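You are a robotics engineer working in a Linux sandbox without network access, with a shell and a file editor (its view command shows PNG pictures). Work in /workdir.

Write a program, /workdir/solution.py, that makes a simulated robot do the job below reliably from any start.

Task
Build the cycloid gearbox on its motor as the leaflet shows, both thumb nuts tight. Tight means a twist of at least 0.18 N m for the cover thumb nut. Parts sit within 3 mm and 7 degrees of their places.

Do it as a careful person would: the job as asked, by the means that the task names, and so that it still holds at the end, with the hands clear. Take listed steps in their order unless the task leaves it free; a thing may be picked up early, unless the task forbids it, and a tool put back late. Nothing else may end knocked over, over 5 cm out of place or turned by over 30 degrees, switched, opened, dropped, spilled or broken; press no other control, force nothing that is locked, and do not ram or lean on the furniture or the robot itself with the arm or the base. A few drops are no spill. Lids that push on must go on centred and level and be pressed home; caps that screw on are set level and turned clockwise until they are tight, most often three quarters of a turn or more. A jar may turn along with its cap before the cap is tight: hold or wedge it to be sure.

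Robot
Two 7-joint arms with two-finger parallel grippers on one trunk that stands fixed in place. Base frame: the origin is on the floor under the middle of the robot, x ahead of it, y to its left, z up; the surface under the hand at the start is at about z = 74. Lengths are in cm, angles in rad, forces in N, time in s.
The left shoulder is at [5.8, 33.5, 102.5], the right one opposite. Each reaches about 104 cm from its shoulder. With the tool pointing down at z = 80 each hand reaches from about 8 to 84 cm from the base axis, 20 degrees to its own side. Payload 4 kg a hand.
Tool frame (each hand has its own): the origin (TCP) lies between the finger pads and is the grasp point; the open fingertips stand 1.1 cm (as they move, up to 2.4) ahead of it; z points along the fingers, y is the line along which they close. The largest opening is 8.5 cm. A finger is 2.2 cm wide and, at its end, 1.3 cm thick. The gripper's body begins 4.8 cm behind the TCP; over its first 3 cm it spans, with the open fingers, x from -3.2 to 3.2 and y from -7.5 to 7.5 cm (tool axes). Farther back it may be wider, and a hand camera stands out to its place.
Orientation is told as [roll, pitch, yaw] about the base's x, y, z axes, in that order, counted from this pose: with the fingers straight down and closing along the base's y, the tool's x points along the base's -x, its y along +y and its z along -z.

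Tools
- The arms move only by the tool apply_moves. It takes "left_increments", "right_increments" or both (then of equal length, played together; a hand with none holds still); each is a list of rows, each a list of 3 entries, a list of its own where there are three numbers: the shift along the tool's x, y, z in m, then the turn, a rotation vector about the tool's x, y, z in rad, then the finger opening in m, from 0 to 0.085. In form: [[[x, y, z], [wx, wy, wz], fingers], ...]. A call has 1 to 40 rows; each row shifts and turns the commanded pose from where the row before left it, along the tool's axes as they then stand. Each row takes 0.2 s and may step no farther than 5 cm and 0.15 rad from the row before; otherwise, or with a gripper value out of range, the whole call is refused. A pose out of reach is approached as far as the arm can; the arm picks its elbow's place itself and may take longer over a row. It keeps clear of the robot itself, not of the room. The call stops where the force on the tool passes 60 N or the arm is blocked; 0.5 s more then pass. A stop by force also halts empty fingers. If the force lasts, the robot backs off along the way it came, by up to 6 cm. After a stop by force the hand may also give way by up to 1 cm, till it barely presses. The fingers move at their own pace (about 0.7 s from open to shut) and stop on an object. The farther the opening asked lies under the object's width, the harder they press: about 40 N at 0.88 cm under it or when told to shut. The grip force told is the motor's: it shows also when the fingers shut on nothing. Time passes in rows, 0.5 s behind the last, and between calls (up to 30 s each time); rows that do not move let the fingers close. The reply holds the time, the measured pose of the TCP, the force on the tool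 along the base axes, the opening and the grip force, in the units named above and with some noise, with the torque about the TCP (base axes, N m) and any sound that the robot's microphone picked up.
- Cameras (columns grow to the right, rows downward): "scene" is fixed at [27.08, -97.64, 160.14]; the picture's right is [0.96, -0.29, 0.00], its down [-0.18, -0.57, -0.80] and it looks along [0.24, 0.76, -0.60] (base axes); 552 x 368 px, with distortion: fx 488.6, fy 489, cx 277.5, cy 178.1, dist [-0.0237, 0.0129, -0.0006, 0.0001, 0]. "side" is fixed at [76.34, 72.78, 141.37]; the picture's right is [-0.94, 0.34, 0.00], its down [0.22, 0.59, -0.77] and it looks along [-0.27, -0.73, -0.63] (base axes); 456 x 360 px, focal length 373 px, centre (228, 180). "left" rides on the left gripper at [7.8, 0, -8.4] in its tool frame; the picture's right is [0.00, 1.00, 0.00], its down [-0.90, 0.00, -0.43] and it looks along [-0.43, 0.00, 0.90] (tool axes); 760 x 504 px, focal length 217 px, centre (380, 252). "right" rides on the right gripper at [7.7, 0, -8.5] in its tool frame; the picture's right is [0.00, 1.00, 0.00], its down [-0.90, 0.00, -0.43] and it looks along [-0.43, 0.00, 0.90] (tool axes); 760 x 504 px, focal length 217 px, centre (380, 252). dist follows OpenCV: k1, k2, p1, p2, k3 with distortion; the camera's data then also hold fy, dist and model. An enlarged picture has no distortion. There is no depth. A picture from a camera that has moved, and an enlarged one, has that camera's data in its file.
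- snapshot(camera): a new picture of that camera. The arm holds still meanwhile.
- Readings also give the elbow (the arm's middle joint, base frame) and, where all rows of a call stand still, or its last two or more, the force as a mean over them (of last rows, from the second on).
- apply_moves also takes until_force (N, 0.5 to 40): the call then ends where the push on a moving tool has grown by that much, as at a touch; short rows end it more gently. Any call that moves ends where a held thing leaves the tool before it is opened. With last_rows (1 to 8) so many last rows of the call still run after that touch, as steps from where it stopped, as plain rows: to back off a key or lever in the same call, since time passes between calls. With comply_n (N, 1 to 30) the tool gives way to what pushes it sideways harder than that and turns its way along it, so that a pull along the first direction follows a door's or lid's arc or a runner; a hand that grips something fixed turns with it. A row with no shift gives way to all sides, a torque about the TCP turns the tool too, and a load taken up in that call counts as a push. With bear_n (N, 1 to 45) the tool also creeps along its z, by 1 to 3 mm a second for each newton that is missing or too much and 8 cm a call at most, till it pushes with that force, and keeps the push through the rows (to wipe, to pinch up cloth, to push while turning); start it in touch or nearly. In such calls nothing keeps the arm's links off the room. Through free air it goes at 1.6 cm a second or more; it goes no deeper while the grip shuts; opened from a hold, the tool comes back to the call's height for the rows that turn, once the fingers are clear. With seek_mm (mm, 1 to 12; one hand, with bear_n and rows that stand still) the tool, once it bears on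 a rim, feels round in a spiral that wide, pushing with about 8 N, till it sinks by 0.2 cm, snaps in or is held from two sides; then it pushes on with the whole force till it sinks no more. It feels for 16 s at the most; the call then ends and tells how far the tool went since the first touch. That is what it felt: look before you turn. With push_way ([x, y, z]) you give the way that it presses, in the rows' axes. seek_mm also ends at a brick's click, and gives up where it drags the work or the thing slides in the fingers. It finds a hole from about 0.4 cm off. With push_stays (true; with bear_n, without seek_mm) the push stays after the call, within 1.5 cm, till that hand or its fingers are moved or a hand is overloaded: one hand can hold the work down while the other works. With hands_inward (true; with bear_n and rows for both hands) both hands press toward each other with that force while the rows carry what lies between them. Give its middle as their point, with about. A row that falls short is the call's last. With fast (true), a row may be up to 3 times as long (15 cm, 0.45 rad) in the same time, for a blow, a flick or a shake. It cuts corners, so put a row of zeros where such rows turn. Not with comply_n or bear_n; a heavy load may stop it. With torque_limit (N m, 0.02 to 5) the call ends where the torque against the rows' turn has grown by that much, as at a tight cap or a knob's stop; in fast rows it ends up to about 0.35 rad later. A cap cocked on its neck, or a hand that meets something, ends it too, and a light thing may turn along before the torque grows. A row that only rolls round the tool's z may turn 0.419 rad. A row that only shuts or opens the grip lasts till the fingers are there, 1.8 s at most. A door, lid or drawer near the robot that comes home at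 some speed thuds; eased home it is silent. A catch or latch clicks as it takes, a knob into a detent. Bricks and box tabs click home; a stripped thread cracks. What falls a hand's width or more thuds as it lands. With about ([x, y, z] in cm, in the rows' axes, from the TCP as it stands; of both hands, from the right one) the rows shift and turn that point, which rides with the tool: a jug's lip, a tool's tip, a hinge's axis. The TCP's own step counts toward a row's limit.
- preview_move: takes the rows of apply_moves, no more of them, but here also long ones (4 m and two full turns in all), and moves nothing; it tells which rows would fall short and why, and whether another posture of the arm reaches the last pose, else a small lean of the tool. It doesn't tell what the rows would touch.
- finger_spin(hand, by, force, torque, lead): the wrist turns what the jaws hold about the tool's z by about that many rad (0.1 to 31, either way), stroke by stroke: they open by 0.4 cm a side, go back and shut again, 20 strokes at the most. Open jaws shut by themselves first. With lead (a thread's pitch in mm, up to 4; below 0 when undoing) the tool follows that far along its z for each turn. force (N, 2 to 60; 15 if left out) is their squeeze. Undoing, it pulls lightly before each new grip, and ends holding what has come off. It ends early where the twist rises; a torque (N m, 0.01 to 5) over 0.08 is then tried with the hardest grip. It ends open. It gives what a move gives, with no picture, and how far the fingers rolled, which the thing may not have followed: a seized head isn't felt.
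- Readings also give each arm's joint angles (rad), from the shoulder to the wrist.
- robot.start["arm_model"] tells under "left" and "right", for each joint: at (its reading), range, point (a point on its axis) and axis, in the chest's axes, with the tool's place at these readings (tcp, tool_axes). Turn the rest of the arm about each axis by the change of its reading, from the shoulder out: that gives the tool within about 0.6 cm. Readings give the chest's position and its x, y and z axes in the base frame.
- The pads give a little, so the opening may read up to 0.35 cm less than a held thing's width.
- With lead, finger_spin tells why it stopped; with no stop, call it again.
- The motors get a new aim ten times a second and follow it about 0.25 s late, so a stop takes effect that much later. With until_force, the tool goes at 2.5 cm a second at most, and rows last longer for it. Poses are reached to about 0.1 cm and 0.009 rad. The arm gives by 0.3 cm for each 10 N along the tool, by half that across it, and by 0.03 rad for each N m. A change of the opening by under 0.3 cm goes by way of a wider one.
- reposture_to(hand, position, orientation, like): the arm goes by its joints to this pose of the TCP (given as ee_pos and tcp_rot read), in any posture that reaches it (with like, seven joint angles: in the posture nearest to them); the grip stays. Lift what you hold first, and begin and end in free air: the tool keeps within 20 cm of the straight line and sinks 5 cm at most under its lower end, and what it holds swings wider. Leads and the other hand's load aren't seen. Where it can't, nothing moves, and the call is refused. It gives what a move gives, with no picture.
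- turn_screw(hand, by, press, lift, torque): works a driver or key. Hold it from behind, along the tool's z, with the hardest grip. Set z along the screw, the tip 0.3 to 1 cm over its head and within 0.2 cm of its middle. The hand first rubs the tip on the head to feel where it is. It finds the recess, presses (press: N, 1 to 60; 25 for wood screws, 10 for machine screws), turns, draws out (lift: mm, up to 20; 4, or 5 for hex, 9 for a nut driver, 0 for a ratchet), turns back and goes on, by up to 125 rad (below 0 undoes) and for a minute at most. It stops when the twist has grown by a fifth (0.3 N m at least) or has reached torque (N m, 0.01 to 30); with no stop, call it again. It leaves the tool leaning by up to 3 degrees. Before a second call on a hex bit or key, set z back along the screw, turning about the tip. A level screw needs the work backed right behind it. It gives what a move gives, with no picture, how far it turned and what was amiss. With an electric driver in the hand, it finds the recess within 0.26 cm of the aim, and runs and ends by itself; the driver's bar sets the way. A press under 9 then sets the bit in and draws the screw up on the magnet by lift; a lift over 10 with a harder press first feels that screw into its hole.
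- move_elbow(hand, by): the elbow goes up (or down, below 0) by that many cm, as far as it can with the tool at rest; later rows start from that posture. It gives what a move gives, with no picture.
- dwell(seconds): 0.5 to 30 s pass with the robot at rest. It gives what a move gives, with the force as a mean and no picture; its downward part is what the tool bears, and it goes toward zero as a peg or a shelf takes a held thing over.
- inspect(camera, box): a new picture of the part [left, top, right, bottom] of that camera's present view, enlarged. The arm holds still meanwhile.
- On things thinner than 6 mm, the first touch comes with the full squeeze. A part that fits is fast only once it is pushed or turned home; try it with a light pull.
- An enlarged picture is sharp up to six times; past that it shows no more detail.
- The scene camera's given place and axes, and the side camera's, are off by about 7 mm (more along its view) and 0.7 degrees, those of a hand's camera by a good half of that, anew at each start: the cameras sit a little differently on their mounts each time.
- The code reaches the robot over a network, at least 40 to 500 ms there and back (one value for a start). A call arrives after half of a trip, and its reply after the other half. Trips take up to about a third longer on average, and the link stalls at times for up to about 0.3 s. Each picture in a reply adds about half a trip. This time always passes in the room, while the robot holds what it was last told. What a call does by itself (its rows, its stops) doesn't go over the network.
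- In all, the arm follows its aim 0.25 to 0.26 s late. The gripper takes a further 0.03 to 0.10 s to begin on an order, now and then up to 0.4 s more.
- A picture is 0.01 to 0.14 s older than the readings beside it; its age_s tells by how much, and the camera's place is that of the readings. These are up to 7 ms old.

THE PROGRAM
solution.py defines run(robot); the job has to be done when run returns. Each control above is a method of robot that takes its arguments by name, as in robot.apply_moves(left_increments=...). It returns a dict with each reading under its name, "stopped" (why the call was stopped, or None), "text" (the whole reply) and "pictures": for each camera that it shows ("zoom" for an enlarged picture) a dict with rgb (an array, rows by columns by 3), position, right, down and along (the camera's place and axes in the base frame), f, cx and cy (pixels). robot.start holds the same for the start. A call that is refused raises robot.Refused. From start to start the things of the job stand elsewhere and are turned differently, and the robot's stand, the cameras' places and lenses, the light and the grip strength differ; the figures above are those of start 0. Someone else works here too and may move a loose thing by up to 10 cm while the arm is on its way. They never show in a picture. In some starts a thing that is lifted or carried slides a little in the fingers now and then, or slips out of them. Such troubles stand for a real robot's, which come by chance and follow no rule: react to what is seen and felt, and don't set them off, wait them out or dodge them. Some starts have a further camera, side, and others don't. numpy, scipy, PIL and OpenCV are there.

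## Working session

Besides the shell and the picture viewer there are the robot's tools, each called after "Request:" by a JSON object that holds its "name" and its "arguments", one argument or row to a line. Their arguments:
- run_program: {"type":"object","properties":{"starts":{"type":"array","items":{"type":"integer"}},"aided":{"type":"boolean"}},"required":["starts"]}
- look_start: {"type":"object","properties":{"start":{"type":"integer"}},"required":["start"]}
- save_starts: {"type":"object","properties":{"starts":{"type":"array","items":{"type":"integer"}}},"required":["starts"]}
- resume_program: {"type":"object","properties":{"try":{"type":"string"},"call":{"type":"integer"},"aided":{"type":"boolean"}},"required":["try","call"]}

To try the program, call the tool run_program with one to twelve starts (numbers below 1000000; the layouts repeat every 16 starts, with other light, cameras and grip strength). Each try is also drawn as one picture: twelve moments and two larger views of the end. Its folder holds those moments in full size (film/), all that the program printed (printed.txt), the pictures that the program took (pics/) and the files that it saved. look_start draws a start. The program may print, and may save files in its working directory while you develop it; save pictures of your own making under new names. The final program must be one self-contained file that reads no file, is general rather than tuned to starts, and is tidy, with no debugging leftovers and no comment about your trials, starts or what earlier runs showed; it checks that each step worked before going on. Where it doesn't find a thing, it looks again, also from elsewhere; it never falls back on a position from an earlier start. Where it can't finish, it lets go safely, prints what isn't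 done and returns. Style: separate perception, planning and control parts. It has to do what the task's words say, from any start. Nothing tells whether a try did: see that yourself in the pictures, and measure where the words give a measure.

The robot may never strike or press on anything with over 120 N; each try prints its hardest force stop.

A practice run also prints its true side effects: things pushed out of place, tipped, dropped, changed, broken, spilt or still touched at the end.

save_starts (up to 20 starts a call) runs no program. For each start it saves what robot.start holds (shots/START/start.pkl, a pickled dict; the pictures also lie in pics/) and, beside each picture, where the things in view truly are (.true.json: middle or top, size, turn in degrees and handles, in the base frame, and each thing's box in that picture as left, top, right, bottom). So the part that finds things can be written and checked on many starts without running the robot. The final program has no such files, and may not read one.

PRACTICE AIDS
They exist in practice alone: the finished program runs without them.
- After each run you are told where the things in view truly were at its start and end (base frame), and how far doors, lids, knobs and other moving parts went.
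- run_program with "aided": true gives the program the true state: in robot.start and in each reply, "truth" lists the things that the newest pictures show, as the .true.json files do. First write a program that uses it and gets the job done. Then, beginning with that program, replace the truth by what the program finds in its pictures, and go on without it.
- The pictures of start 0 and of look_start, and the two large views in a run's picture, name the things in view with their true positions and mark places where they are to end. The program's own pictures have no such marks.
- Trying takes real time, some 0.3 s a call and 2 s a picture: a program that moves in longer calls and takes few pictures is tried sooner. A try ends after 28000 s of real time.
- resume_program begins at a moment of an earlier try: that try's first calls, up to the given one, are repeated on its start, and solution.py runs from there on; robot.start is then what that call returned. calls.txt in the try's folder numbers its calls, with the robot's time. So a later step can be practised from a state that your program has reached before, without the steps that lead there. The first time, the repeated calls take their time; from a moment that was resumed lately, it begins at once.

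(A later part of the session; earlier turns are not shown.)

```bash
cd /workdir && cat src/h_job.py
```

```text
# ======================================================================================
# The job
# ======================================================================================

ELBOW_UP = [-0.5, 0.05, -0.3, 1.7, 0.0, 1.4, 0.3]
SURVEY = {"right": [(58, -34), (80, -34), (80, 0), (58, 0)], "left": [(58, 34), (80, 34)]}
CALIBRATION = [(0.0, 0.0, (3, 0, 18)), (1.2, 0.35, (0, 5, 12)), (2.3, 0.0, (0, 0, 10)), (1.8, -0.3, (8, -6, 15)),
               (0.0, 0.0, (0, 0, 10)), (-1.2, -0.35, (0, -5, 12)), (-1.8, 0.3, (8, 6, 19)), (-2.3, 0.0, (0, 0, 10))]
THREE_SIDES = [(3, 8, 13), (13, 0, 13), (3, -8, 13)]


def rest_pose(hand):
    return tool_pose((36, 42 * hand.reach.sign, TABLE_HEIGHT + 34), np.pi)


class Job:
    def __init__(self, robot):
        self.hands = [Hand(robot, side) for side in SIDES]
        self.bench = Bench()
        self.active = None
        self.last_seen = {}
        self.tries = collections.Counter()

    # Getting about and looking

    def go(self, hand, goal, grip=None):
        """Takes a hand to `goal` over everything on the bench, once the other hand is out of the way."""
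        if self.active not in (hand, None):
            self.go(self.active, rest_pose(self.active))
        self.active = hand
        self.adopt(hand)
        points = hand.points(hand.opening if grip is None else grip)
        way = route(hand, Room(self.bench, hand.held), goal, points)
        if way is None:
            raise Trouble(f"no free way for the {hand.side} hand")
        hand.move(*way, grip=grip)

    def adopt(self, hand):
        """Each arm has the housing a little elsewhere in its own readings."""
        if hand.housing is not None:
            self.bench.housing, self.bench.table = hand.housing, hand.housing[2, 3] - PLATE_HEIGHT

    def hand_for(self, place):
        return min(self.hands, key=lambda hand: norm(hand.reach.shoulder[:2] - place[:2]) - 12 * (hand is self.active))

    def face(self, hand, point, spot, rolls=(0.0, 0.8, -0.8, 1.6, -1.6), lean=(0, 0, 0)):
        """Brings `point` to `spot` of the tool's frame, if there is a pose for that with room around it."""
        room = Room(self.bench)
        for tool in hand.reach.vantages(point, spot, rolls, lean):
            if room.clearance([tool], gripper_points(8.5))[0] > 0.6:
                self.go(hand, tool, 8.5)
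                return True
        return False

    def wide_views(self, hand, places):
        tops = [TopView(hand.picture((380, 140), 1.8), self.bench.table) for place in places
                if self.face(hand, np.array([*place[:2], self.bench.table]), (5, 0, 33), (0.0,))]
        if tops and hand.wood_tone is None:
            hand.wood_tone = np.median([top.wood_tone for top in tops], 0)
        return tops

    def begin(self):
        """Finds the things on the bench and calibrates both cameras on the housing."""
        for hand in self.hands:
            hand.call("reposture_to", position=rest_pose(hand)[:3, 3].tolist(), orientation=[0.0, 0.0, np.pi],
                      like=ELBOW_UP)
        for shift in ((0, 0), (-6, 11), (4, -11)):
            if self.bench.missing():
                self.bench.take_in([view for hand in self.hands
                                    for view in self.wide_views(hand, np.add(SURVEY[hand.side], shift))])
                log('missing', self.bench.missing())  # DBG
        if self.bench.housing is None or self.bench.rack is None:
            raise Trouble("not found: " + ", ".join(self.bench.missing()))
        for hand in self.hands[::-1]:
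            if not (self.calibrate(hand, 0.0) or self.calibrate(hand, 0.3)):
                raise Trouble(f"the {hand.side} camera could not be calibrated")

    def calibrate(self, hand, twist):
        """Finds how the hand's camera sits on its mount, and the housing as this arm reads it."""
        middle = self.bench.housing[:3, 3]
        views = [hand.look(middle + ring(5.0, 12)) for roll, lean, spot in CALIBRATION
                 if self.face(hand, middle, spot, (roll + twist,), lean * heading(hand.reach.bearing(middle)))]
        mount, housing, miss = calibrate(views, housing_shape(), self.bench.housing)
        log('calib', hand.side, len(views), mount, housing[:3, 3], yaw_of(housing), miss)  # DBG
        if miss < 1.5:
            hand.mount, hand.housing = mount, fit_flat([view.remount(mount) for view in views], housing)
            log('flat', yaw_of(hand.housing))  # DBG
            self.adopt(hand)
        return miss < 1.5

    def examine(self, hand, thing):
        """Measures a standing thing from close by."""
        kind, frame = thing.kind, upright((*thing.frame[:2, 3], self.bench.floor_of(thing)))
        view = hand.look(carry(frame, kind.surround(1.3)))
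        score, frame = fit_standing(view, kind, frame, 1.5, hand.opening)
        log('examine', view.n, kind.name, f'{score:.2f}', frame[:3, 3], np.degrees(yaw_of(frame)).round(1))  # DBG
        if score < 0.55:
            self.bench.refuted.append(thing.frame)
            raise Lost(thing, "is not where it was")
        hub_up = kind is NUT and edge_score(view, NUT_HUB, frame, hand.opening) > 0.2
        thing.frame = frame @ kind.resting(np.pi) if hub_up else frame

    def pin_down(self, kind, middle):
        """Looks from three sides for a part that lies any way up near `middle`; gives the score and the pose."""
        hand, radius = self.hand_for(middle), 3.3 + 0.2 * kind.radius
        area = middle + ring(radius + max(kind.radius, kind.height / 2) + 1, 12)
        views = [hand.look(area) for spot in THREE_SIDES if self.face(hand, middle, spot)]
        if len(views) < 2:
            return 0.0, None
        score, frame = locate(views, hand.wood_tone, kind, middle, radius, Room(self.bench))
        dbg_locate(self, views, kind, middle, radius, score, frame, hand.wood_tone)  # DBG
        return score, frame

    def likely_places(self, kind, place):
        """Where to look for a part that was last seen at `place`; the likeliest first."""
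        def nearest_first(points):
            return sorted(points, key=lambda point: norm(point[:2] - place[:2]))

        def strays(spot):
            tops = self.wide_views(self.hand_for(spot), [spot])
            self.bench.take_in(tops, but=kind)
            dbg_wide(self, tops, kind)  # DBG
            return nearest_first(point for top in tops for point in self.bench.strays(top, kind))

        yield from strays(place)
        yield np.array([*place[:2], self.bench.table + 2.3])
        hiding = nearest_first(self.bench.hiding_places())
        yield from (point for point in hiding if norm(point[:2] - place[:2]) < 10)
        for spot in nearest_first(np.vstack(list(SURVEY.values()))):
            yield from strays(spot)
        yield from hiding

    def look_for(self, kind):
        """Searches till a part shows plainly, or else takes the best that it has seen."""
        tried, best = [], (0.42, None)
        for middle in self.likely_places(kind, self.last_seen.get(kind, self.bench.housing[:3, 3])):
            if all(norm(middle - other) > 2.0 for other in tried):
                tried.append(middle)
                best = max(best, self.pin_down(kind, middle), key=lambda fit: fit[0])
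                if best[0] > 0.56:
                    break
        if best[1] is None:
            raise Unfinished(f"the {kind.name} is nowhere to be seen")
        self.bench.loose.append(Thing(kind, best[1]))

    # Taking and setting down

    def approach(self, thing, step):
        """Brings a hand over a thing, and measures it from there if it stands; gives the plan for it."""
        near = None
        for _ in range(5):
            plan = make_plan(self.hands, self.bench, thing, step, near)
            if plan is None and step and self.bench.neighbour_of(thing):
                return self.approach(self.bench.neighbour_of(thing), None)
            if plan is None:
                raise Lost(thing, "cannot be taken as it lies")
            hand, hover = plan.hand, raised(plan.grasp, HOVER)
            log('plan', hand.side, plan.grip and tuple(plan.grip)[:2], plan.grasp[:3, 3], np.round(tool_angles(plan.grasp)[0], 2), tool_angles(plan.grasp)[1], None if plan.spot is None else (plan.spot[:2, 3], round(lean_of(plan.spot), 2)))  # DBG
            shift, angle = hand.error(hover)
            if near is hand and shift < 1.5 and angle < 0.3:
                return plan
            thing.width = (plan.grip or thing.kind).width
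            self.go(hand, hover, open_for(thing))
            if not self.bench.floor_of(thing):
                return plan
            self.examine(hand, thing)
            near = hand
        raise Lost(thing, "keeps changing its place")

    def take(self, thing, step):
        """Picks a thing up, or what is in the way of that; gives the plan that it followed."""
        plan = self.approach(thing, step)
        hand, thing, hover = plan.hand, plan.thing, raised(plan.grasp, HOVER)
        hand.move(hover, pace=1.0)
        if not hand.lower(plan.grasp, 6):
            hand.trim(plan.grasp)
        elif hand.error(plan.grasp)[0] > 0.25:
            self.bench.bumps.append(plan.grasp)
            raise Lost(thing, "could not be reached: the fingers met something")
        hand.set_grip(max(0, thing.width - 1.3))
        log('grip', hand.opening, hand.reply[hand.side + '_grip_force'], hand.force, hand.tool[:3, 3] - plan.grasp[:3, 3])  # DBG
        if not hand.grips(thing):
            raise Lost(thing, "did not come between the fingers")
        hand.held, hand.hold = thing, inverse(thing.frame if plan.frame is None else plan.frame) @ hand.tool
        if thing.kind in DISCS and norm((thing.frame - self.bench.housing)[:2, 3]) < 0.6:
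            work_loose(hand)
        hand.move(hover, pace=1.5)
        return plan

    def set_down(self, hand, spot):
        thing, goal = hand.held, spot @ hand.hold
        self.go(hand, raised(goal, 2.0))
        hand.lower(raised(goal, -0.9), 2, 0.25)
        log('down', hand.part[:3, 3] - spot[:3, 3], hand.force)  # DBG
        if hand.tool[2, 3] - goal[2, 3] > 1.1:
            self.bench.bumps.append(goal)
            raise Trouble(f"something is in the way of the {thing.kind.name}")
        thing.frame = upright((*hand.part[:2, 3], self.bench.table), yaw_of(spot)) if lean_of(spot) < 1 else spot
        hand.let_go(open_for(thing))
        hand.lift()
        if lean_of(spot) > 1:
            raise Lost(thing, "may have rolled")

    def put_aside(self, hand):
        """Sets what the hand holds down on a free spot."""
        room, kind = Room(self.bench, hand.held), hand.held.kind
        spots = free_spots(room, kind, [hand], hand.part[:3, 3])
        for lean in (0.0, *kind.rests):
            spot = best_spot(hand, room, kind, hand.hold, open_for(hand.held), spots, lean)
            if spot is not None:
                return self.set_down(hand, spot)
        raise Unfinished(f"no place to set the {kind.name} down")

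    # Putting in

    def line_up(self, hand, step):
        """Brings the part over its place; gives the pose of its seat."""
        for _ in range(2 if step.kind is FLANGE else 1):
            merit, seat = best_seat(hand, Room(self.bench, hand.held), step, hand.hold)
            if not np.isfinite(merit):
                raise Trouble(f"no room for the fingers with the {step.kind.name}")
            self.go(hand, raised(seat, step.lead_in + 1.5) @ hand.hold)
            hand.check_hold()
        return seat

    def put_in(self, hand, step):
        """Puts what the hand holds into the gearbox; gives the pose of its seat."""
        thing, seat, middle = hand.held, self.line_up(hand, step), np.zeros(3)
        if thing.kind in (*DISCS, BEARING):
            middle = (self.bench.housing @ self.bench.fitted[-1].frame - seat)[:3, 3] * [1, 1, 0]
        if thing.kind is ROLLER:
            feed_roller(hand, seat, step.lead_in)
        else:
            hand.settle(raised(shifted(seat, middle), step.lead_in + 0.5) @ hand.hold)
            if thing.kind is NUT:
                start_nut(hand, seat, step.lead_in)
            else:
                feed(hand, seat, step.lead_in, middle)
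        self.bench.loose.remove(thing)
        thing.frame = raised(inverse(self.bench.housing) @ seat, -step.drop)
        self.bench.fitted.append(thing)
        return seat

    def sees_in_place(self, hand, thing):
        """Measures where a part of the gearbox sits; tells whether that is its place."""
        housing, kind = self.bench.housing, thing.kind
        view = hand.look(carry(housing @ thing.frame, kind.surround(0.3 * kind.radius)))
        screens = [(HOUSING.shape, housing)] + [(other.kind.shape, housing @ other.frame)
                                                for other in self.bench.fitted if other is not thing]
        score, frame = fit_standing(view, kind, housing @ thing.frame, 0.5, hand.opening, screens)
        frame = inverse(housing) @ frame
        log('fitted', view.n, kind.name, f'{score:.2f}', frame[:3, 3], np.degrees(wrap(yaw_of(frame) - np.pi * (kind in DISCS), kind.period or TAU)).round(1))  # DBG
        twist = wrap(yaw_of(frame) - yaw_of(thing.frame), kind.period) if kind.period else 0.0
        seen = score > 0.38 and distance(frame, thing.frame) < 0.28 and abs(twist) < 0.7
        if seen:
            thing.frame = frame
        return seen

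    def confirm(self, hand, thing):
        """Looks at a part of the gearbox, from above too where the hand's own place does not do."""
        if thing.kind not in CAMS + DISCS and self.sees_in_place(hand, thing):
            return True
        point = carry(self.bench.housing @ thing.frame, thing.kind.shape.middle)
        return any(self.face(hand, point, spot) and self.sees_in_place(hand, thing)
                   for spot in ((7.8, 0, 9), (3, 2, 9)))

    def check_work(self, hand, most_twist):
        """Looks at the part just fitted, and at the cam in a disc, which the disc may have pushed round.

        What does not sit right counts as not fitted, so its step is done again."""
        fitted = self.bench.fitted
        if not self.confirm(hand, fitted[-1]):
            lost = fitted.pop()
            self.last_seen[lost.kind] = (self.bench.housing @ lost.frame)[:3, 3]
        elif twist_of(fitted[-1]) > most_twist:
            self.bench.loosen(1)
        elif fitted[-1].kind in DISCS and (not self.confirm(hand, fitted[-2]) or twist_of(fitted[-2]) > most_twist):
            self.bench.loosen(2)

    # The steps

    def recover(self, trouble):
        """Gets the hand free and empty, and strikes what is lost from the bench."""
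        hand = self.active
        log('TROUBLE', trouble, hand.tool[:3, 3], hand.opening)  # DBG
        if isinstance(trouble, Lost) and trouble.thing in self.bench.loose:
            self.bench.loose.remove(trouble.thing)
            self.last_seen[trouble.thing.kind] = carry(trouble.thing.frame, trouble.thing.kind.shape.middle)
            hand.set_grip(open_for(trouble.thing))
        hand.lift()
        if hand.held:
            self.put_aside(hand)

    def fit(self, step):
        """Gets a part into the gearbox, by way of the bench where it must; gives the hand and the seat."""
        trouble, snags = None, collections.Counter()
        for _ in range(14):
            try:
                if trouble:
                    self.recover(trouble)
                    trouble = None
                while step.kind.name in self.bench.missing():
                    self.look_for(step.kind)
                place = self.bench.housing @ step.seat
                thing = min((thing for thing in self.bench.loose if thing.kind is step.kind),
                            key=lambda thing: (bool(self.bench.floor_of(thing)), distance(thing.frame, place)))
                plan = self.take(thing, step)
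                if plan.spot is None:
                    return plan.hand, self.put_in(plan.hand, step)
                self.set_down(plan.hand, plan.spot)
            except Trouble as new_trouble:
                trouble = new_trouble
                snags[str(trouble)] += 1
                if snags[str(trouble)] > 3:
                    break
        raise Unfinished(f"the {step.kind.name} could not be fitted: {trouble}")

    def do(self, step):
        """Makes one try at a step; the last tries may use up more of the tolerance."""
        number = len(self.bench.fitted)
        self.tries[number] += 1
        if self.tries[number] > 5:
            raise Unfinished(f"the {step.kind.name} does not sit in its place")
        hand, seat = self.fit(step)
        if step.kind is NUT:
            tighten(hand, seat)
            hand.lift()
        else:
            hand.let_go(release_for(step.kind))
            hand.lift()
            self.check_work(hand, 0.065 + 0.01 * self.tries[number])

    def withdraw(self):
        """Sets down what is still held, and takes the hand clear."""
        hand = self.active
        for _ in range(3 if hand else 0):
            try:
                if hand.held:
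                    hand.lift()
                    self.put_aside(hand)
                return self.go(hand, rest_pose(hand))
            except (Trouble, Unfinished) as trouble:
                print(trouble)
        return None


def run(robot):
    job, steps, done = Job(robot), STEPS, 0
    try:
        job.begin()
        steps = ordered_steps(job.hands, job.bench)
        while done < len(steps):
            log('== step', done, round(_time.time() - _T0))  # DBG
            job.do(steps[done])
            done = len(job.bench.fitted)
        log('DONE', round(_time.time() - _T0))  # DBG
        print("The gearbox is built and both thumb nuts are tight.")
    except (Trouble, Unfinished) as trouble:
        log('GAVE UP', trouble)  # DBG
        print(f"Stopped: {trouble}. Not done: {', '.join(step.kind.name for step in steps[done:])}.")
    job.withdraw()
```

```bash
cd /workdir && cat src/f_plan.py; cat dbg.py probe.py
```

```text
def gripper_boxes(opening):
    """The gripper's half toward the tool's +y, from the fingertip back: x0, x1, y0, y1, front, depth, detail."""
    half, tip = opening / 2, finger_tip(opening)
    return [(-1.1, 1.1, half, half + 0.7, tip, 0.6, 0.25), (-1.1, 1.1, half, half + 1.3, tip - 0.6, 3.1, 0.3),
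            (-2.0, 2.0, half, half + 3.2, tip - 3.7, 2.0, 0.7), (-1.5, 1.5, 3.0, 7.6, -3.3, 5.7, 0.7),
            (-3.2, 3.2, 0.0, 4.0, -4.8, 5.0, 0.7), (-5.7, -3.0, 0.0, 2.5, -8.3, 3.7, 0.7),
            (4.0, 9.9, 0.0, 2.0, -8.0, 3.5, 0.7), (-4.7, 7.6, 0.0, 4.7, -14.0, 8.0, 2.0)]


def finger_gap(points, opening):
    """How far each row of points of the tool's frame stays from the fingers."""
    x, y, z = np.abs(points[..., 0]), np.abs(points[..., 1]), points[..., 2]
    return np.min([np.maximum(np.maximum(x - x1, y0 - y), z - front).min(-1)
                   for _, x1, y0, _, front, _, _ in gripper_boxes(opening)[:3:2]], 0)


@functools.lru_cache(64)
def gripper_points(opening):
    """Points on the faces of the gripper that can meet something below it, in the tool's frame."""
    points = []
    for x0, x1, y0, y1, front, depth, spacing in gripper_boxes(opening):
        xs, ys = (np.linspace(a, b, int(np.ceil((b - a) / spacing)) + 1) for a, b in ((x0, x1), (y0, y1)))
        points += [(x, y, front) for x in xs for y in ys if spacing > 0.5 or x in (x0, x1) or y in (y0, y1)]
        points += [(x, y, front - depth * part) for x in (x0, x1) for y in (y0, y1) for part in (0.25, 0.5, 0.75, 1)]
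    return np.vstack([points, np.array(points) * [1, -1, 1]])


class Room:
    """The things that a hand must keep clear of, as upright blocks with rounded corners."""

    def __init__(self, bench, without=None):
        self.bench, blocks = bench, []
        if bench.housing is not None:
            blocks.append((*bench.housing[:2, 3], yaw_of(bench.housing), 8.6, 6.1, 0, bench.table + BOARD_TOP))
        if bench.rack is not None:
            blocks.append((*bench.rack[:2, 3], yaw_of(bench.rack), 8.6, 4.6, 0, bench.table + RACK_TOP))
        for thing in bench.things(without):
            for x, radius, low, high in thing.kind.body:
                ends = carry(thing.frame, [[x, 0, low], [x, 0, high]])
                run = (ends[1] - ends[0])[:2] / 2
                top = ends[:, 2].max() + radius * np.sin(lean_of(thing.frame))
                blocks.append((*ends[:, :2].mean(0), np.arctan2(run[1], run[0]), norm(run), 0, radius, top))
        self.blocks = np.reshape(blocks, (-1, 7))

    def gaps(self, points):
        """How far each point is from the nearest block."""
        low, high = points.reshape(-1, 3).min(0), points.reshape(-1, 3).max(0)
        gaps = np.full(points.shape[:-1], 8.0)
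        for x, y, yaw, length, width, radius, top in self.blocks:
            if norm(np.maximum(np.maximum(low[:2] - [x, y], [x, y] - high[:2]), 0)) < length + width + radius + 8:
                local = np.abs((points[..., :2] - [x, y]) @ turn(yaw * UP)[:2, :2]) - [length, width]
                beside = norm(np.maximum(local, 0)) + np.minimum(local.max(-1), 0) - radius
                above = points[..., 2] - top
                gaps = np.minimum(gaps, np.where((beside > 0) & (above > 0), np.hypot(beside, above),
                                                 np.maximum(beside, above)))
        return gaps

    def clearance(self, tools, points):
        """The least gap that `points` of the tool's frame keep, for each of `tools`."""
        world = np.array([carry(tool, points) for tool in tools])
        clutter, height = self.bench.lookup(self.bench.clutter, world), world[..., 2] - self.bench.table
        over = np.where((clutter > 0.5) | (height < 0.12), (height - clutter) / CLUTTER_SLOPE, 8.0)
        return np.minimum(self.gaps(world), over).min(1)

    def could_hold(self, kind, cores):
        """For each row of points: whether the core of a part could lie there, on the bench and in no other thing."""
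        free = cores[..., 2] > self.bench.table + 0.15
        free &= self.bench.lookup(self.bench.margin, cores) > 1.2
        if KIT.count(kind) > 1:
            free &= self.gaps(cores) > 0
        return free.all(1)

    def rests_near(self, kind, frame):
        """The poses near `frame` in which a part rests flat on the bench, the board, the rack or the plate."""
        middle, axis = carry(frame, kind.height / 2 * UP), frame[:3, 2]
        leans = {0.0, *kind.rests[1:], np.pi * (kind.most_lean > 3)}
        holes = [RACK_FLOOR, PLATE_HEIGHT - ROLLER_DEPTH] if kind is ROLLER and lean_of(frame) < 0.01 else []
        floors = self.bench.table + np.array([0, BOARD_TOP, RACK_TOP, PLATE_HEIGHT, *holes])
        for lean, floor in itertools.product(leans, floors):
            flat = pose(rotation=turn((lean - lean_of(frame)) * unit(np.cross(UP, axis)))) @ frame
            height = floor + carry(kind.resting(lean), kind.height / 2 * UP)[2]
            borne = floor == floors[0] or self.gaps(np.array([[*middle[:2], floor]]))[0] < 0.3
            flat = shifted(flat, (*middle[:2], height) - carry(flat, kind.height / 2 * UP))
            refuted = any(distance(flat, other) < 0.6 for other in self.bench.refuted)
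            if borne and not refuted and abs(lean - lean_of(frame)) < 0.3 and abs(height - middle[2]) < 0.6:
                yield flat

    def bumped_at(self, tool):
        """Whether a hand has met something unforeseen in about this pose."""
        return any(distance(tool, bump) < 2.0 and norm(turn_vector(tool[:3, :3] @ bump[:3, :3].T)) < 0.6
                   for bump in self.bench.bumps)


def route(hand, room, goal, points):
    """Way points to `goal`: up, across and down, no higher than it takes to clear everything."""
    def lifted(tool, level):
        rise = level - carry(tool, points)[:, 2].min()
        return hand.reach.drawn_in(raised(tool, rise)) if rise > 0.01 else tool

    def keeps(start, end, gap):
        yaw = hand.reach.middle_yaw(start) + hand.reach.roll(start)
        return room.clearance([start] + hand.reach.between(start, end, yaw, 1.5)[0], points).min() > gap

    leaving, arriving = np.minimum(room.clearance([hand.aim, goal], points), 0.5) - 0.15
    for level in room.bench.table + np.r_[2.5, 4.5, 7.0, np.arange(9.1, 15.2), 17.0, 22.0]:
        up, over = lifted(hand.aim, level), lifted(goal, level)
        if keeps(up, over, 1.2) and keeps(hand.aim, up, leaving) and keeps(over, goal, arriving):
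            return [up, up] * (up is not hand.aim) + [over, over] * (over is not goal) + [goal]
    return None


@functools.lru_cache(None)
def top_holds(kind, tilt):
    """Poses of the tool in the part's frame, with the fingers swung by `tilt` about the line of their closing.

    A disc is taken between a lobe and the valley opposite; everything else is round where it is held."""
    holds = []
    for yaw in np.pi / 2 + (np.arange(14) * TAU / 14 if kind in DISCS else np.arange(36) * TAU / 36):
        tool = tool_pose((0, 0, 0), yaw, tilt_toward(heading(yaw), tilt))
        toward_low_corner = -0.5 * np.clip(tilt / 0.3, -1, 1)
        point = (kind.tip + (1.1 - abs(toward_low_corner)) * abs(np.sin(tilt))) * UP
        if kind in DISCS:
            lobe = np.cos(7 * (yaw + np.pi / 2)) * (1 if kind is ORANGE_DISC else -1)
            point = point + 0.15 * lobe * heading(yaw + np.pi / 2)
        holds.append(shifted(tool, point - carry(tool, (-toward_low_corner, 0, finger_tip(kind.width)))))
    return holds


def side_rotation(grip, swing, roll):
    """The fingers swung by `swing` from a part's axis toward its +x, and then rolled about that axis."""
    return turn(roll * UP) @ turn((0, swing, 0)) @ FINGERS_DOWN @ turn(grip.lengthwise * np.pi / 2 * UP)


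@functools.lru_cache(1024)
def side_holds(kind, grip, swing, roll, leans):
    """For some places along a toppled part, how deep it can lie between the pads and the tool's pose for that.

    While the part rests at any of `leans`, the fingers must come down clear of it and stay off the bench."""
    rotation, ups = side_rotation(grip, swing, roll), [kind.resting(lean)[2, :3] for lean in leans]
    x, back = (grid.ravel() for grid in np.meshgrid(np.arange(-9, 10) * 0.1, np.arange(3, 17) * 0.05))
    depth = np.minimum(np.minimum(1.1 - np.abs(x), back), 0.5) - 0.01 * np.abs(x) + 0.01 * back
    tips = np.array([(edge, side * (opening / 2 + 0.7), finger_tip(opening)) for edge in (-1.1, 1.1)
                     for side in (-1, 1) for opening in (grip.width, open_for(grip))])
    sweep = np.vstack([kind.skin[0] - rise * up for up in ups for rise in np.arange(0, 4.5, 0.4)])
    middle, stretch = (grip.low + grip.high) / 2, max(0.0, (grip.high - grip.low) / 2 - 0.15)
    bands, holds = (x < -0.75, np.abs(x) < 0.75, x > 0.75) if grip.lengthwise else [x < 1], []
    for height, band in itertools.product(np.unique(middle + np.linspace(-stretch, stretch, 7)), bands):
        places = height * UP - np.stack([x, 0 * x, finger_tip(grip.width) - back], 1) @ rotation.T
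        corners = places[:, None] + tips @ rotation.T
        floor = np.min([carry(kind.resting(lean), corners)[..., 2] for lean in leans], (0, 2))
        usable = np.flatnonzero(band & (floor > 0.19))
        usable = usable[finger_gap((kind.skin[0] - places[usable, None]) @ rotation, grip.width + 0.3) > 0.1]
        for k in sorted(usable, key=lambda k: -depth[k]):
            if finger_gap((sweep - places[k]) @ rotation, open_for(grip)) > 0.35:
                holds.append((depth[k] - 0.03 * abs(height - middle), pose(places[k], rotation)))
                break
    return holds


def open_for(part):
    return part.width + 1.2


def release_for(part):
    return part.width + 0.5


def merits(hand, room, tools, opening, least, rise):
    """How good each of `tools` is to come down to from `rise` above; minus infinity where it can't be done."""
    result = np.full(len(tools), -np.inf)
    usable = [k for k, tool in enumerate(tools)
              if hand.reach.allows(tool) and hand.reach.allows(raised(tool, rise)) and not room.bumped_at(tool)]
    if usable:
        gaps = room.clearance([tools[k] for k in usable], gripper_points(opening))
        rolls = np.abs([hand.reach.roll(tools[k]) for k in usable])
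        result[usable] = np.where(gaps > least, np.sqrt(np.clip(gaps, 0, 1.5)) - 0.02 * rolls ** 2, -np.inf)
    return result


TILTS = np.arange(7) * 0.1
Step = collections.namedtuple("Step", "kind seat lead_in drop", defaults=[0.0])
Plan = collections.namedtuple("Plan", "merit hand thing grasp spot frame grip", defaults=[None, None, None])
STEPS = [Step(YELLOW_CAM, upright((ECCENTRICITY, 0, 0)), 3.0),
         Step(ORANGE_DISC, upright((ECCENTRICITY, 0, 0.15), np.pi), 1.05),
         Step(GREEN_CAM, upright((-ECCENTRICITY, 0, 1.2)), 1.8),
         Step(BLUE_DISC, upright((-ECCENTRICITY, 0, 1.35), np.pi), 1.05),
         *[Step(ROLLER, upright(seat), 3.35) for seat in ring(ROLLER_RING, 8) - ROLLER_DEPTH * UP],
         Step(FLANGE, upright((0, 0, 0.4), np.pi), 1.95),
         Step(BEARING, upright((0, 0, 3.5)), 2.7, 0.45),
         Step(COVER, upright((0, 0, POST_TOP)), 1.6),
         *[Step(NUT, upright((x, 0, POST_TOP + 0.7)), 0.9) for x in (POST_OFFSET, -POST_OFFSET)]]


def seats(step, housing):
    """All poses that the step's part may end in."""
    period = step.kind.period or TAU / 48
    return [housing @ step.seat @ upright((0, 0, 0), yaw) for yaw in np.arange(0, TAU - 1e-6, period)]


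def twist_of(thing):
    """How far a part of the gearbox is turned from the nearest way in which it should sit."""
    seat = next(step.seat for step in STEPS if step.kind is thing.kind)
    return abs(wrap(yaw_of(thing.frame) - yaw_of(seat), thing.kind.period)) if thing.kind.period else 0.0


def best_seat(hand, room, step, hold):
    """The merit and the pose of the seat that suits `hold`, the tool's pose in the part's frame."""
    options = seats(step, room.bench.housing)
    values = merits(hand, room, [seat @ hold for seat in options], release_for(step.kind), 0.0, step.lead_in + 3)
    return values.max(), options[values.argmax()]


def grasps(thing, tilt):
    return [thing.frame @ hold for sign in ((1, -1) if tilt else (1,)) for hold in top_holds(thing.kind, sign * tilt)]


def seating_tilt(hand, room, step):
    """The least tilt of the fingers with which the hand can put the step's part in."""
    seated = Thing(step.kind, room.bench.housing @ step.seat)
    for tilt in TILTS[:1 if step.kind is NUT else 4]:
        if np.isfinite(merits(hand, room, grasps(seated, tilt), release_for(step.kind), 0.0, step.lead_in + 3).max()):
            return tilt
    return np.inf


def direct_plans(hand, room, thing, step, tilt):
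    """Ways to take `thing` and to put it in with the same grip."""
    tools, plans, seatings = grasps(thing, tilt), [], {}
    for number, merit in enumerate(merits(hand, room, tools, open_for(thing.kind), 0.15, 4.0)):
        if np.isfinite(merit):
            alike = number if thing.kind.period else number // len(top_holds(thing.kind, 0.0))
            if alike not in seatings:
                seatings[alike] = best_seat(hand, room, step, inverse(thing.frame) @ tools[number])[0]
            plans.append(Plan(merit + seatings[alike] - 1.5 * tilt, hand, thing, tools[number]))
    return [plan for plan in plans if np.isfinite(plan.merit)]


def free_spots(room, kind, fitters, origin):
    """Places on the bare wood where one of `fitters` can take a part from straight above; best first."""
    bench = room.bench
    spots = np.dstack([Bench.GRID, np.full(bench.margin.shape, bench.table)])[::3, ::3].reshape(-1, 3)
    space = np.minimum(bench.margin[::3, ::3].ravel() - 1.0, 12)
    span = np.min([norm((spots - hand.reach.shoulder)[:, :2]) for hand in fitters], 0)
    keep = (space > kind.radius + 2) & (span < ARM_SPAN - 4)
    for bump in bench.bumps:
        keep &= norm((spots - bump[:3, 3])[:, :2]) > kind.radius + 2
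    if not keep.any():
        return []
    spots, space = spots[keep], space[keep]
    footprint = np.vstack([ring(kind.radius, 12), ring(kind.radius / 2, 8), np.zeros(3)])
    gaps = np.min([room.gaps(spots + offset) for offset in footprint], 0)
    merit = np.minimum(np.minimum(gaps, space - kind.radius), 4.0) - 0.05 * norm(spots - origin)
    return [spots[k] for k in np.argsort(-merit) if gaps[k] > 1.5]


def best_spot(hand, room, kind, hold, opening, spots, lean=0.0):
    """The first of `spots` where the hand can set down a part that it has by `hold`, as a pose.

    A part that is laid on its side must also lie so that the hand can stand it up from there."""
    rest = kind.resting(lean)
    tools = [rest @ hold] + [tool_pose((1.0, 0, 2.5), 0.0, (0, 0.9, 0))] * (lean > 1)
    for spot in spots[:300:3]:
        if norm((spot - hand.reach.shoulder)[:2]) < ARM_SPAN + WRIST_TO_TCP * norm(tools[0][:2, 2]):
            frames = [upright(spot, yaw) for yaw in np.arange(24) * TAU / 24]
            values = sum(merits(hand, room, [frame @ tool for frame in frames], opening, 0.8, 4.0) for tool in tools)
            if np.isfinite(values.max()):
                return frames[values.argmax()] @ rest
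    return None


def relay_plans(hand, room, thing, spots):
    """Ways to bring `thing` to one of `spots`, with the fingers tilted no more than it takes."""
    plans = []
    for tilt in TILTS:
        tools = grasps(thing, tilt)
        values = merits(hand, room, tools, open_for(thing.kind), 0.1, 4.0)
        if np.isfinite(values.max()):
            tool = tools[values.argmax()]
            spot = best_spot(hand, room, thing.kind, inverse(thing.frame) @ tool, open_for(thing.kind), spots)
            if spot is not None:
                plans.append(Plan(values.max() - 1.5 * tilt, hand, thing, tool, spot))
        if len(plans) > 1:
            break
    return plans


def side_frames(thing):
    """The frames that a toppled part may be given, each with its y level and its axis leaning toward +x."""
    kind, axis = thing.kind, thing.frame[:3, 2]
    ends = [(thing.frame[:3, 3], axis)] + [(carry(thing.frame, kind.height * UP), -axis)] * (kind in (ROLLER, BEARING))
    for foot, axis in ends:
        lean = np.arccos(np.clip(axis[2], -1, 1))
        for yaw in np.arange(12) * TAU / 12 if lean > 3.0 else [np.arctan2(axis[1], axis[0])]:
            yield lean, pose(foot, turn(yaw * UP) @ turn((0, lean, 0)))


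def side_ways(hand, thing, rest):
    """The ways in which a hand may turn to a toppled part and set it down at the lean `rest`, with their effort."""
    kind = thing.kind
    for (lean, frame), grip in itertools.product(side_frames(thing), kind.grips):
        ups = np.array([kind.resting(angle)[2, :3] for angle in (lean, rest)])
        swings = [-np.pi / 2] if grip.lengthwise else np.arange(-10, 11) * 0.1 - lean
        for swing, roll in itertools.product(swings, np.arange(-5, 6) * 0.15 if lean < 3.0 else [0.0]):
            hold = pose((0, 0, 0), side_rotation(grip, swing, roll))
            hold = shifted(hold, (grip.low + grip.high) / 2 * UP - carry(hold, (0, 0, finger_tip(grip.width) - 0.5)))
            tilts = np.arccos(np.clip(-ups @ hold[:3, 2], -1, 1))
            if tilts.max() < 1.05 and hand.reach.allows(frame @ hold, np.pi):
                effort = tilts @ tilts + abs(roll) * (not grip.lengthwise) + 0.7 * (grip != kind.grips[0])
                yield effort, frame, grip, (round(swing, 3), roll, (round(lean, 3), rest))


def righting_plans(hand, room, thing, spots, rest):
    """Ways to take a toppled part from the side and to set it down at the lean `rest`."""
    kind, options = thing.kind, []
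    for effort, frame, grip, way in sorted(side_ways(hand, thing, rest), key=lambda way: way[0])[:200]:
        holds = [(depth, hold @ upright((0, 0, 0), flip))
                 for depth, hold in side_holds(kind, grip, *way) for flip in (0, np.pi)]
        values = merits(hand, room, [frame @ hold for _, hold in holds], open_for(grip), 0.1, 4.0)
        values += [2 * depth - effort for depth, _ in holds]
        if np.isfinite(values).any():
            options.append((values.max(), frame, grip, holds[values.argmax()][1]))
        if len(options) == 12:
            break
    for merit, frame, grip, hold in sorted(options, key=lambda option: -option[0]):
        spot = best_spot(hand, room, kind, hold, open_for(grip), spots, rest)
        if spot is not None:
            return [Plan(merit, hand, thing, frame @ hold, spot, frame, grip)]
    return []


def make_plan(hands, bench, thing, step, near=None):
    """The best way to get `thing` in, or else nearer; without a step, to move it to a free spot.

    A way that the hand `near` is ready for is preferred."""
    def worth(plan):
        if plan.hand is not near:
            return plan.merit - 0.5 * (near is not None)
        return plan.merit - 0.5 * min(norm(turn_vector(plan.grasp[:3, :3] @ near.aim[:3, :3].T)), 0.5)

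    room = Room(bench, thing)
    needs = {hand: seating_tilt(hand, room, step) if step else 0.0 for hand in hands}
    most = TILTS[3] if thing.kind is ROLLER else min(*needs.values(), TILTS[3])
    fitters = [hand for hand in hands if needs[hand] <= most]
    plans = []
    for tilt in TILTS[TILTS <= most] if step and bench.floor_of(thing) else ():
        plans = plans or [plan for hand in fitters if needs[hand] <= tilt
                          for plan in direct_plans(hand, room, thing, step, tilt)]
    if fitters and not plans:
        spots = free_spots(room, thing.kind, fitters, thing.frame[:3, 3])
        if lean_of(thing.frame) < 0.9:
            plans = [plan for hand in hands for plan in relay_plans(hand, room, thing, spots)]
        for rest in thing.kind.rests if lean_of(thing.frame) > 0.4 else ():
            plans = plans or [plan for hand in hands for plan in righting_plans(hand, room, thing, spots, rest)]
    return max(plans, key=worth, default=None)


class HoleFinder:
    """Works out where a hole lies from the places and heights at which a part has stopped on its rim.

    Places are offsets from the seat; `vague` is the level direction in which the first aim is least sure."""

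    GRID = np.dstack(np.meshgrid(*2 * [np.arange(-0.45, 0.451, 0.01)]))

    def __init__(self, middle, vague):
        self.places = self.GRID + middle[:2]
        along, across = np.moveaxis(self.GRID @ turn(np.arctan2(vague[1], vague[0]) * UP)[:2, :2], -1, 0)
        self.prior = (1 + (along / 0.1) ** 2 + (across / 0.07) ** 2) ** -2.0
        self.stops = []

    def note(self, stop, force):
        """A lead-in pushes the part toward the hole."""
        self.stops.append(stop)
        push = np.clip(norm(force[:2]) - 1.3, 0, 1.2)
        self.prior *= np.exp(0.7 * push * np.tanh((self.places - stop[:2]) @ unit(force[:2]) / 0.04))

    def next_aim(self):
        belief = self.prior.copy()
        lowest = min((stop[2] for stop in self.stops), default=0)
        stepped = any(stop[2] > lowest + 0.09 for stop in self.stops)
        for stop in self.stops:
            away = norm(self.places - stop[:2])
            on_top = stop[2] > lowest + 0.09
            belief *= 1 - 0.8 * np.exp(-(away / (0.1 if on_top else 0.045)) ** 4)
            if stepped and not on_top:
                belief *= 0.15 + np.exp(-(away / 0.17) ** 4)
        belief = cv2.GaussianBlur(belief, (0, 0), 3.0)
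        return np.append(self.places[np.unravel_index(belief.argmax(), belief.shape)], 0.0)


def ordered_steps(hands, bench):
    """The leaflet's steps, with the rollers that are hardest to reach from the rack's side first."""
    shoulder = min((hand.reach.shoulder for hand in hands), key=lambda point: norm(point - bench.rack[:3, 3]))
    rollers = iter(sorted((step for step in STEPS if step.kind is ROLLER),
                          key=lambda step: -norm((bench.housing @ step.seat)[:3, 3] - shoulder)))
    return [next(rollers) if step.kind is ROLLER else step for step in STEPS]


import pickle, time as _time
_N=[0]
_pic=Hand.picture
def _picture(self,middle,zoom):
    v=_pic(self,middle,zoom);_N[0]+=1
    import sys
    who=[];f=sys._getframe(1)
    while f and len(who)<4:
        if f.f_code.co_name not in('look','_picture'): who.append(f.f_code.co_name)
        f=f.f_back
    v.n=_N[0]
    ok,buf=cv2.imencode('.png',v.rgb)
    c=v.stated
    pickle.dump(dict(png=buf,f=v.focal,cx=v.centre[0]+.5,cy=v.centre[1]+.5,position=c[:3,3],right=c[:3,0],down=c[:3,1],along=c[:3,2],mount=self.mount,tool=v.tool,opening=self.opening,side=self.side,who=who,housing=self.housing,clock=self.reply['clock']),open('v%03d.pkl'%_N[0],'wb'))
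    return v
Hand.picture=_picture
np.set_printoptions(suppress=True,precision=3,linewidth=160)
_C=[0]
_LOG=open('log.txt','w')
def log(*a):
    print(f'[{_C[0]}]',*a,file=_LOG,flush=True)
class Counted:
    def __init__(s,r): s._r=r;s.start=r.start;s.Refused=r.Refused
    def __getattr__(s,n):
        f=getattr(s._r,n)
        def g(**k):
            _C[0]+=1;r=f(**k)
            if n=='inspect': _T[:]=[r.get('truth',[])]
            if 'truth' in r and _C[0]>55:
                t=[x for x in truth_of(r,('cam','disc'))]
                if t and t!=_L[0]: _L[0]=t;log('      truth',n,t)
            if n not in('inspect',):
                open('replies.txt','a').write(f"[{_C[0]}] {n} {({a:(b if 'incr' not in a else len(b)) for a,b in k.items()})}\n{r['text']}\n")
            return r
        return g
_T=[[]];_L=[None]
def _things():
    t=_T[0];return t.get('things',[]) if isinstance(t,dict) else t
def dbg_held(hand,found):
    k=hand.held.kind;mid=carry(found,[0,0,k.height/2])
    c=[x for x in _things() if norm(np.array(x['centre'])-mid)<1.5 and k.name.split()[0] in x['name']]
    if c: log('      theld',np.round(hand.tool[:3,:3].T@(np.array(c[0]['centre'])-mid),2),'tilt',c[0]['tilt'],round(np.degrees(lean_of(found)),1))
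def dbg_all():
    log('      all',[(x['name'][:6],x['centre'],x['yaw'],x['tilt']) for x in _things() if x['tilt']>3 or x['centre'][2]<76.5])
_T0=_time.time()
def dbg_bench(b): return dict(table=b.table,housing=b.housing,rack=b.rack,margin=b.margin.astype(np.float16),clutter=b.clutter.astype(np.float16),loose=[(t.kind.name,t.frame) for t in b.loose],fitted=[(t.kind.name,t.frame) for t in b.fitted])
def dbg_wide(job,tops,kind):
    log('wide',_N[0],kind.name,[p.round(1) for t in tops for p in job.bench.strays(t,kind)],'true',[(x['centre'],x['tilt'],x['yaw']) for x in _things() if kind.name.split()[0] in x['name'] and not(kind is ROLLER and x['tilt']<3 and x['centre'][2] in(76.9,81.5))])
    pickle.dump(dict(n=_N[0],kind=kind.name,truth=_things(),**dbg_bench(job.bench)),open(f'wide{_N[0]:03d}.pkl','wb'))
def dbg_locate(job,views,kind,middle,radius,score,frame,wood):
    b=job.bench;key=kind.name.split()[-1] if kind not in CAMS+DISCS else kind.name.split()[0]
    mid=None if frame is None else carry(frame,[0,0,kind.height/2])
    c=sorted([x for x in _things() if key in x['name'] and (key!='cover' or 'nut' not in x['name'])],key=lambda x:norm(np.array(x['centre'])-(middle if mid is None else mid)))[:1]
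    log('locate',[v.n for v in views],kind.name,'at',middle.round(1),f'{score:.2f}',None if mid is None else (mid.round(2),round(np.degrees(lean_of(frame)))),'true',[(x['centre'],x['tilt']) for x in c])
    pickle.dump(dict(n=[v.n for v in views],kind=kind.name,middle=middle,radius=radius,score=score,frame=frame,truth=_things(),wood=wood,**dbg_bench(b)),open(f'loc{views[0].n:03d}.pkl','wb'))
def truth_of(r,names=('cam','disc')):
    t=r.get('truth',[]);t=t.get('things',[]) if isinstance(t,dict) else t
    return [(x['name'][:6],x['centre'],x['yaw'],x['tilt']) for x in t if any(n in x['name'] for n in names) and x['centre'][2]>79.5]
_run=run
def run(robot):
    try: _run(Counted(robot))
    except Exception:
        import traceback;log(traceback.format_exc());raise
```

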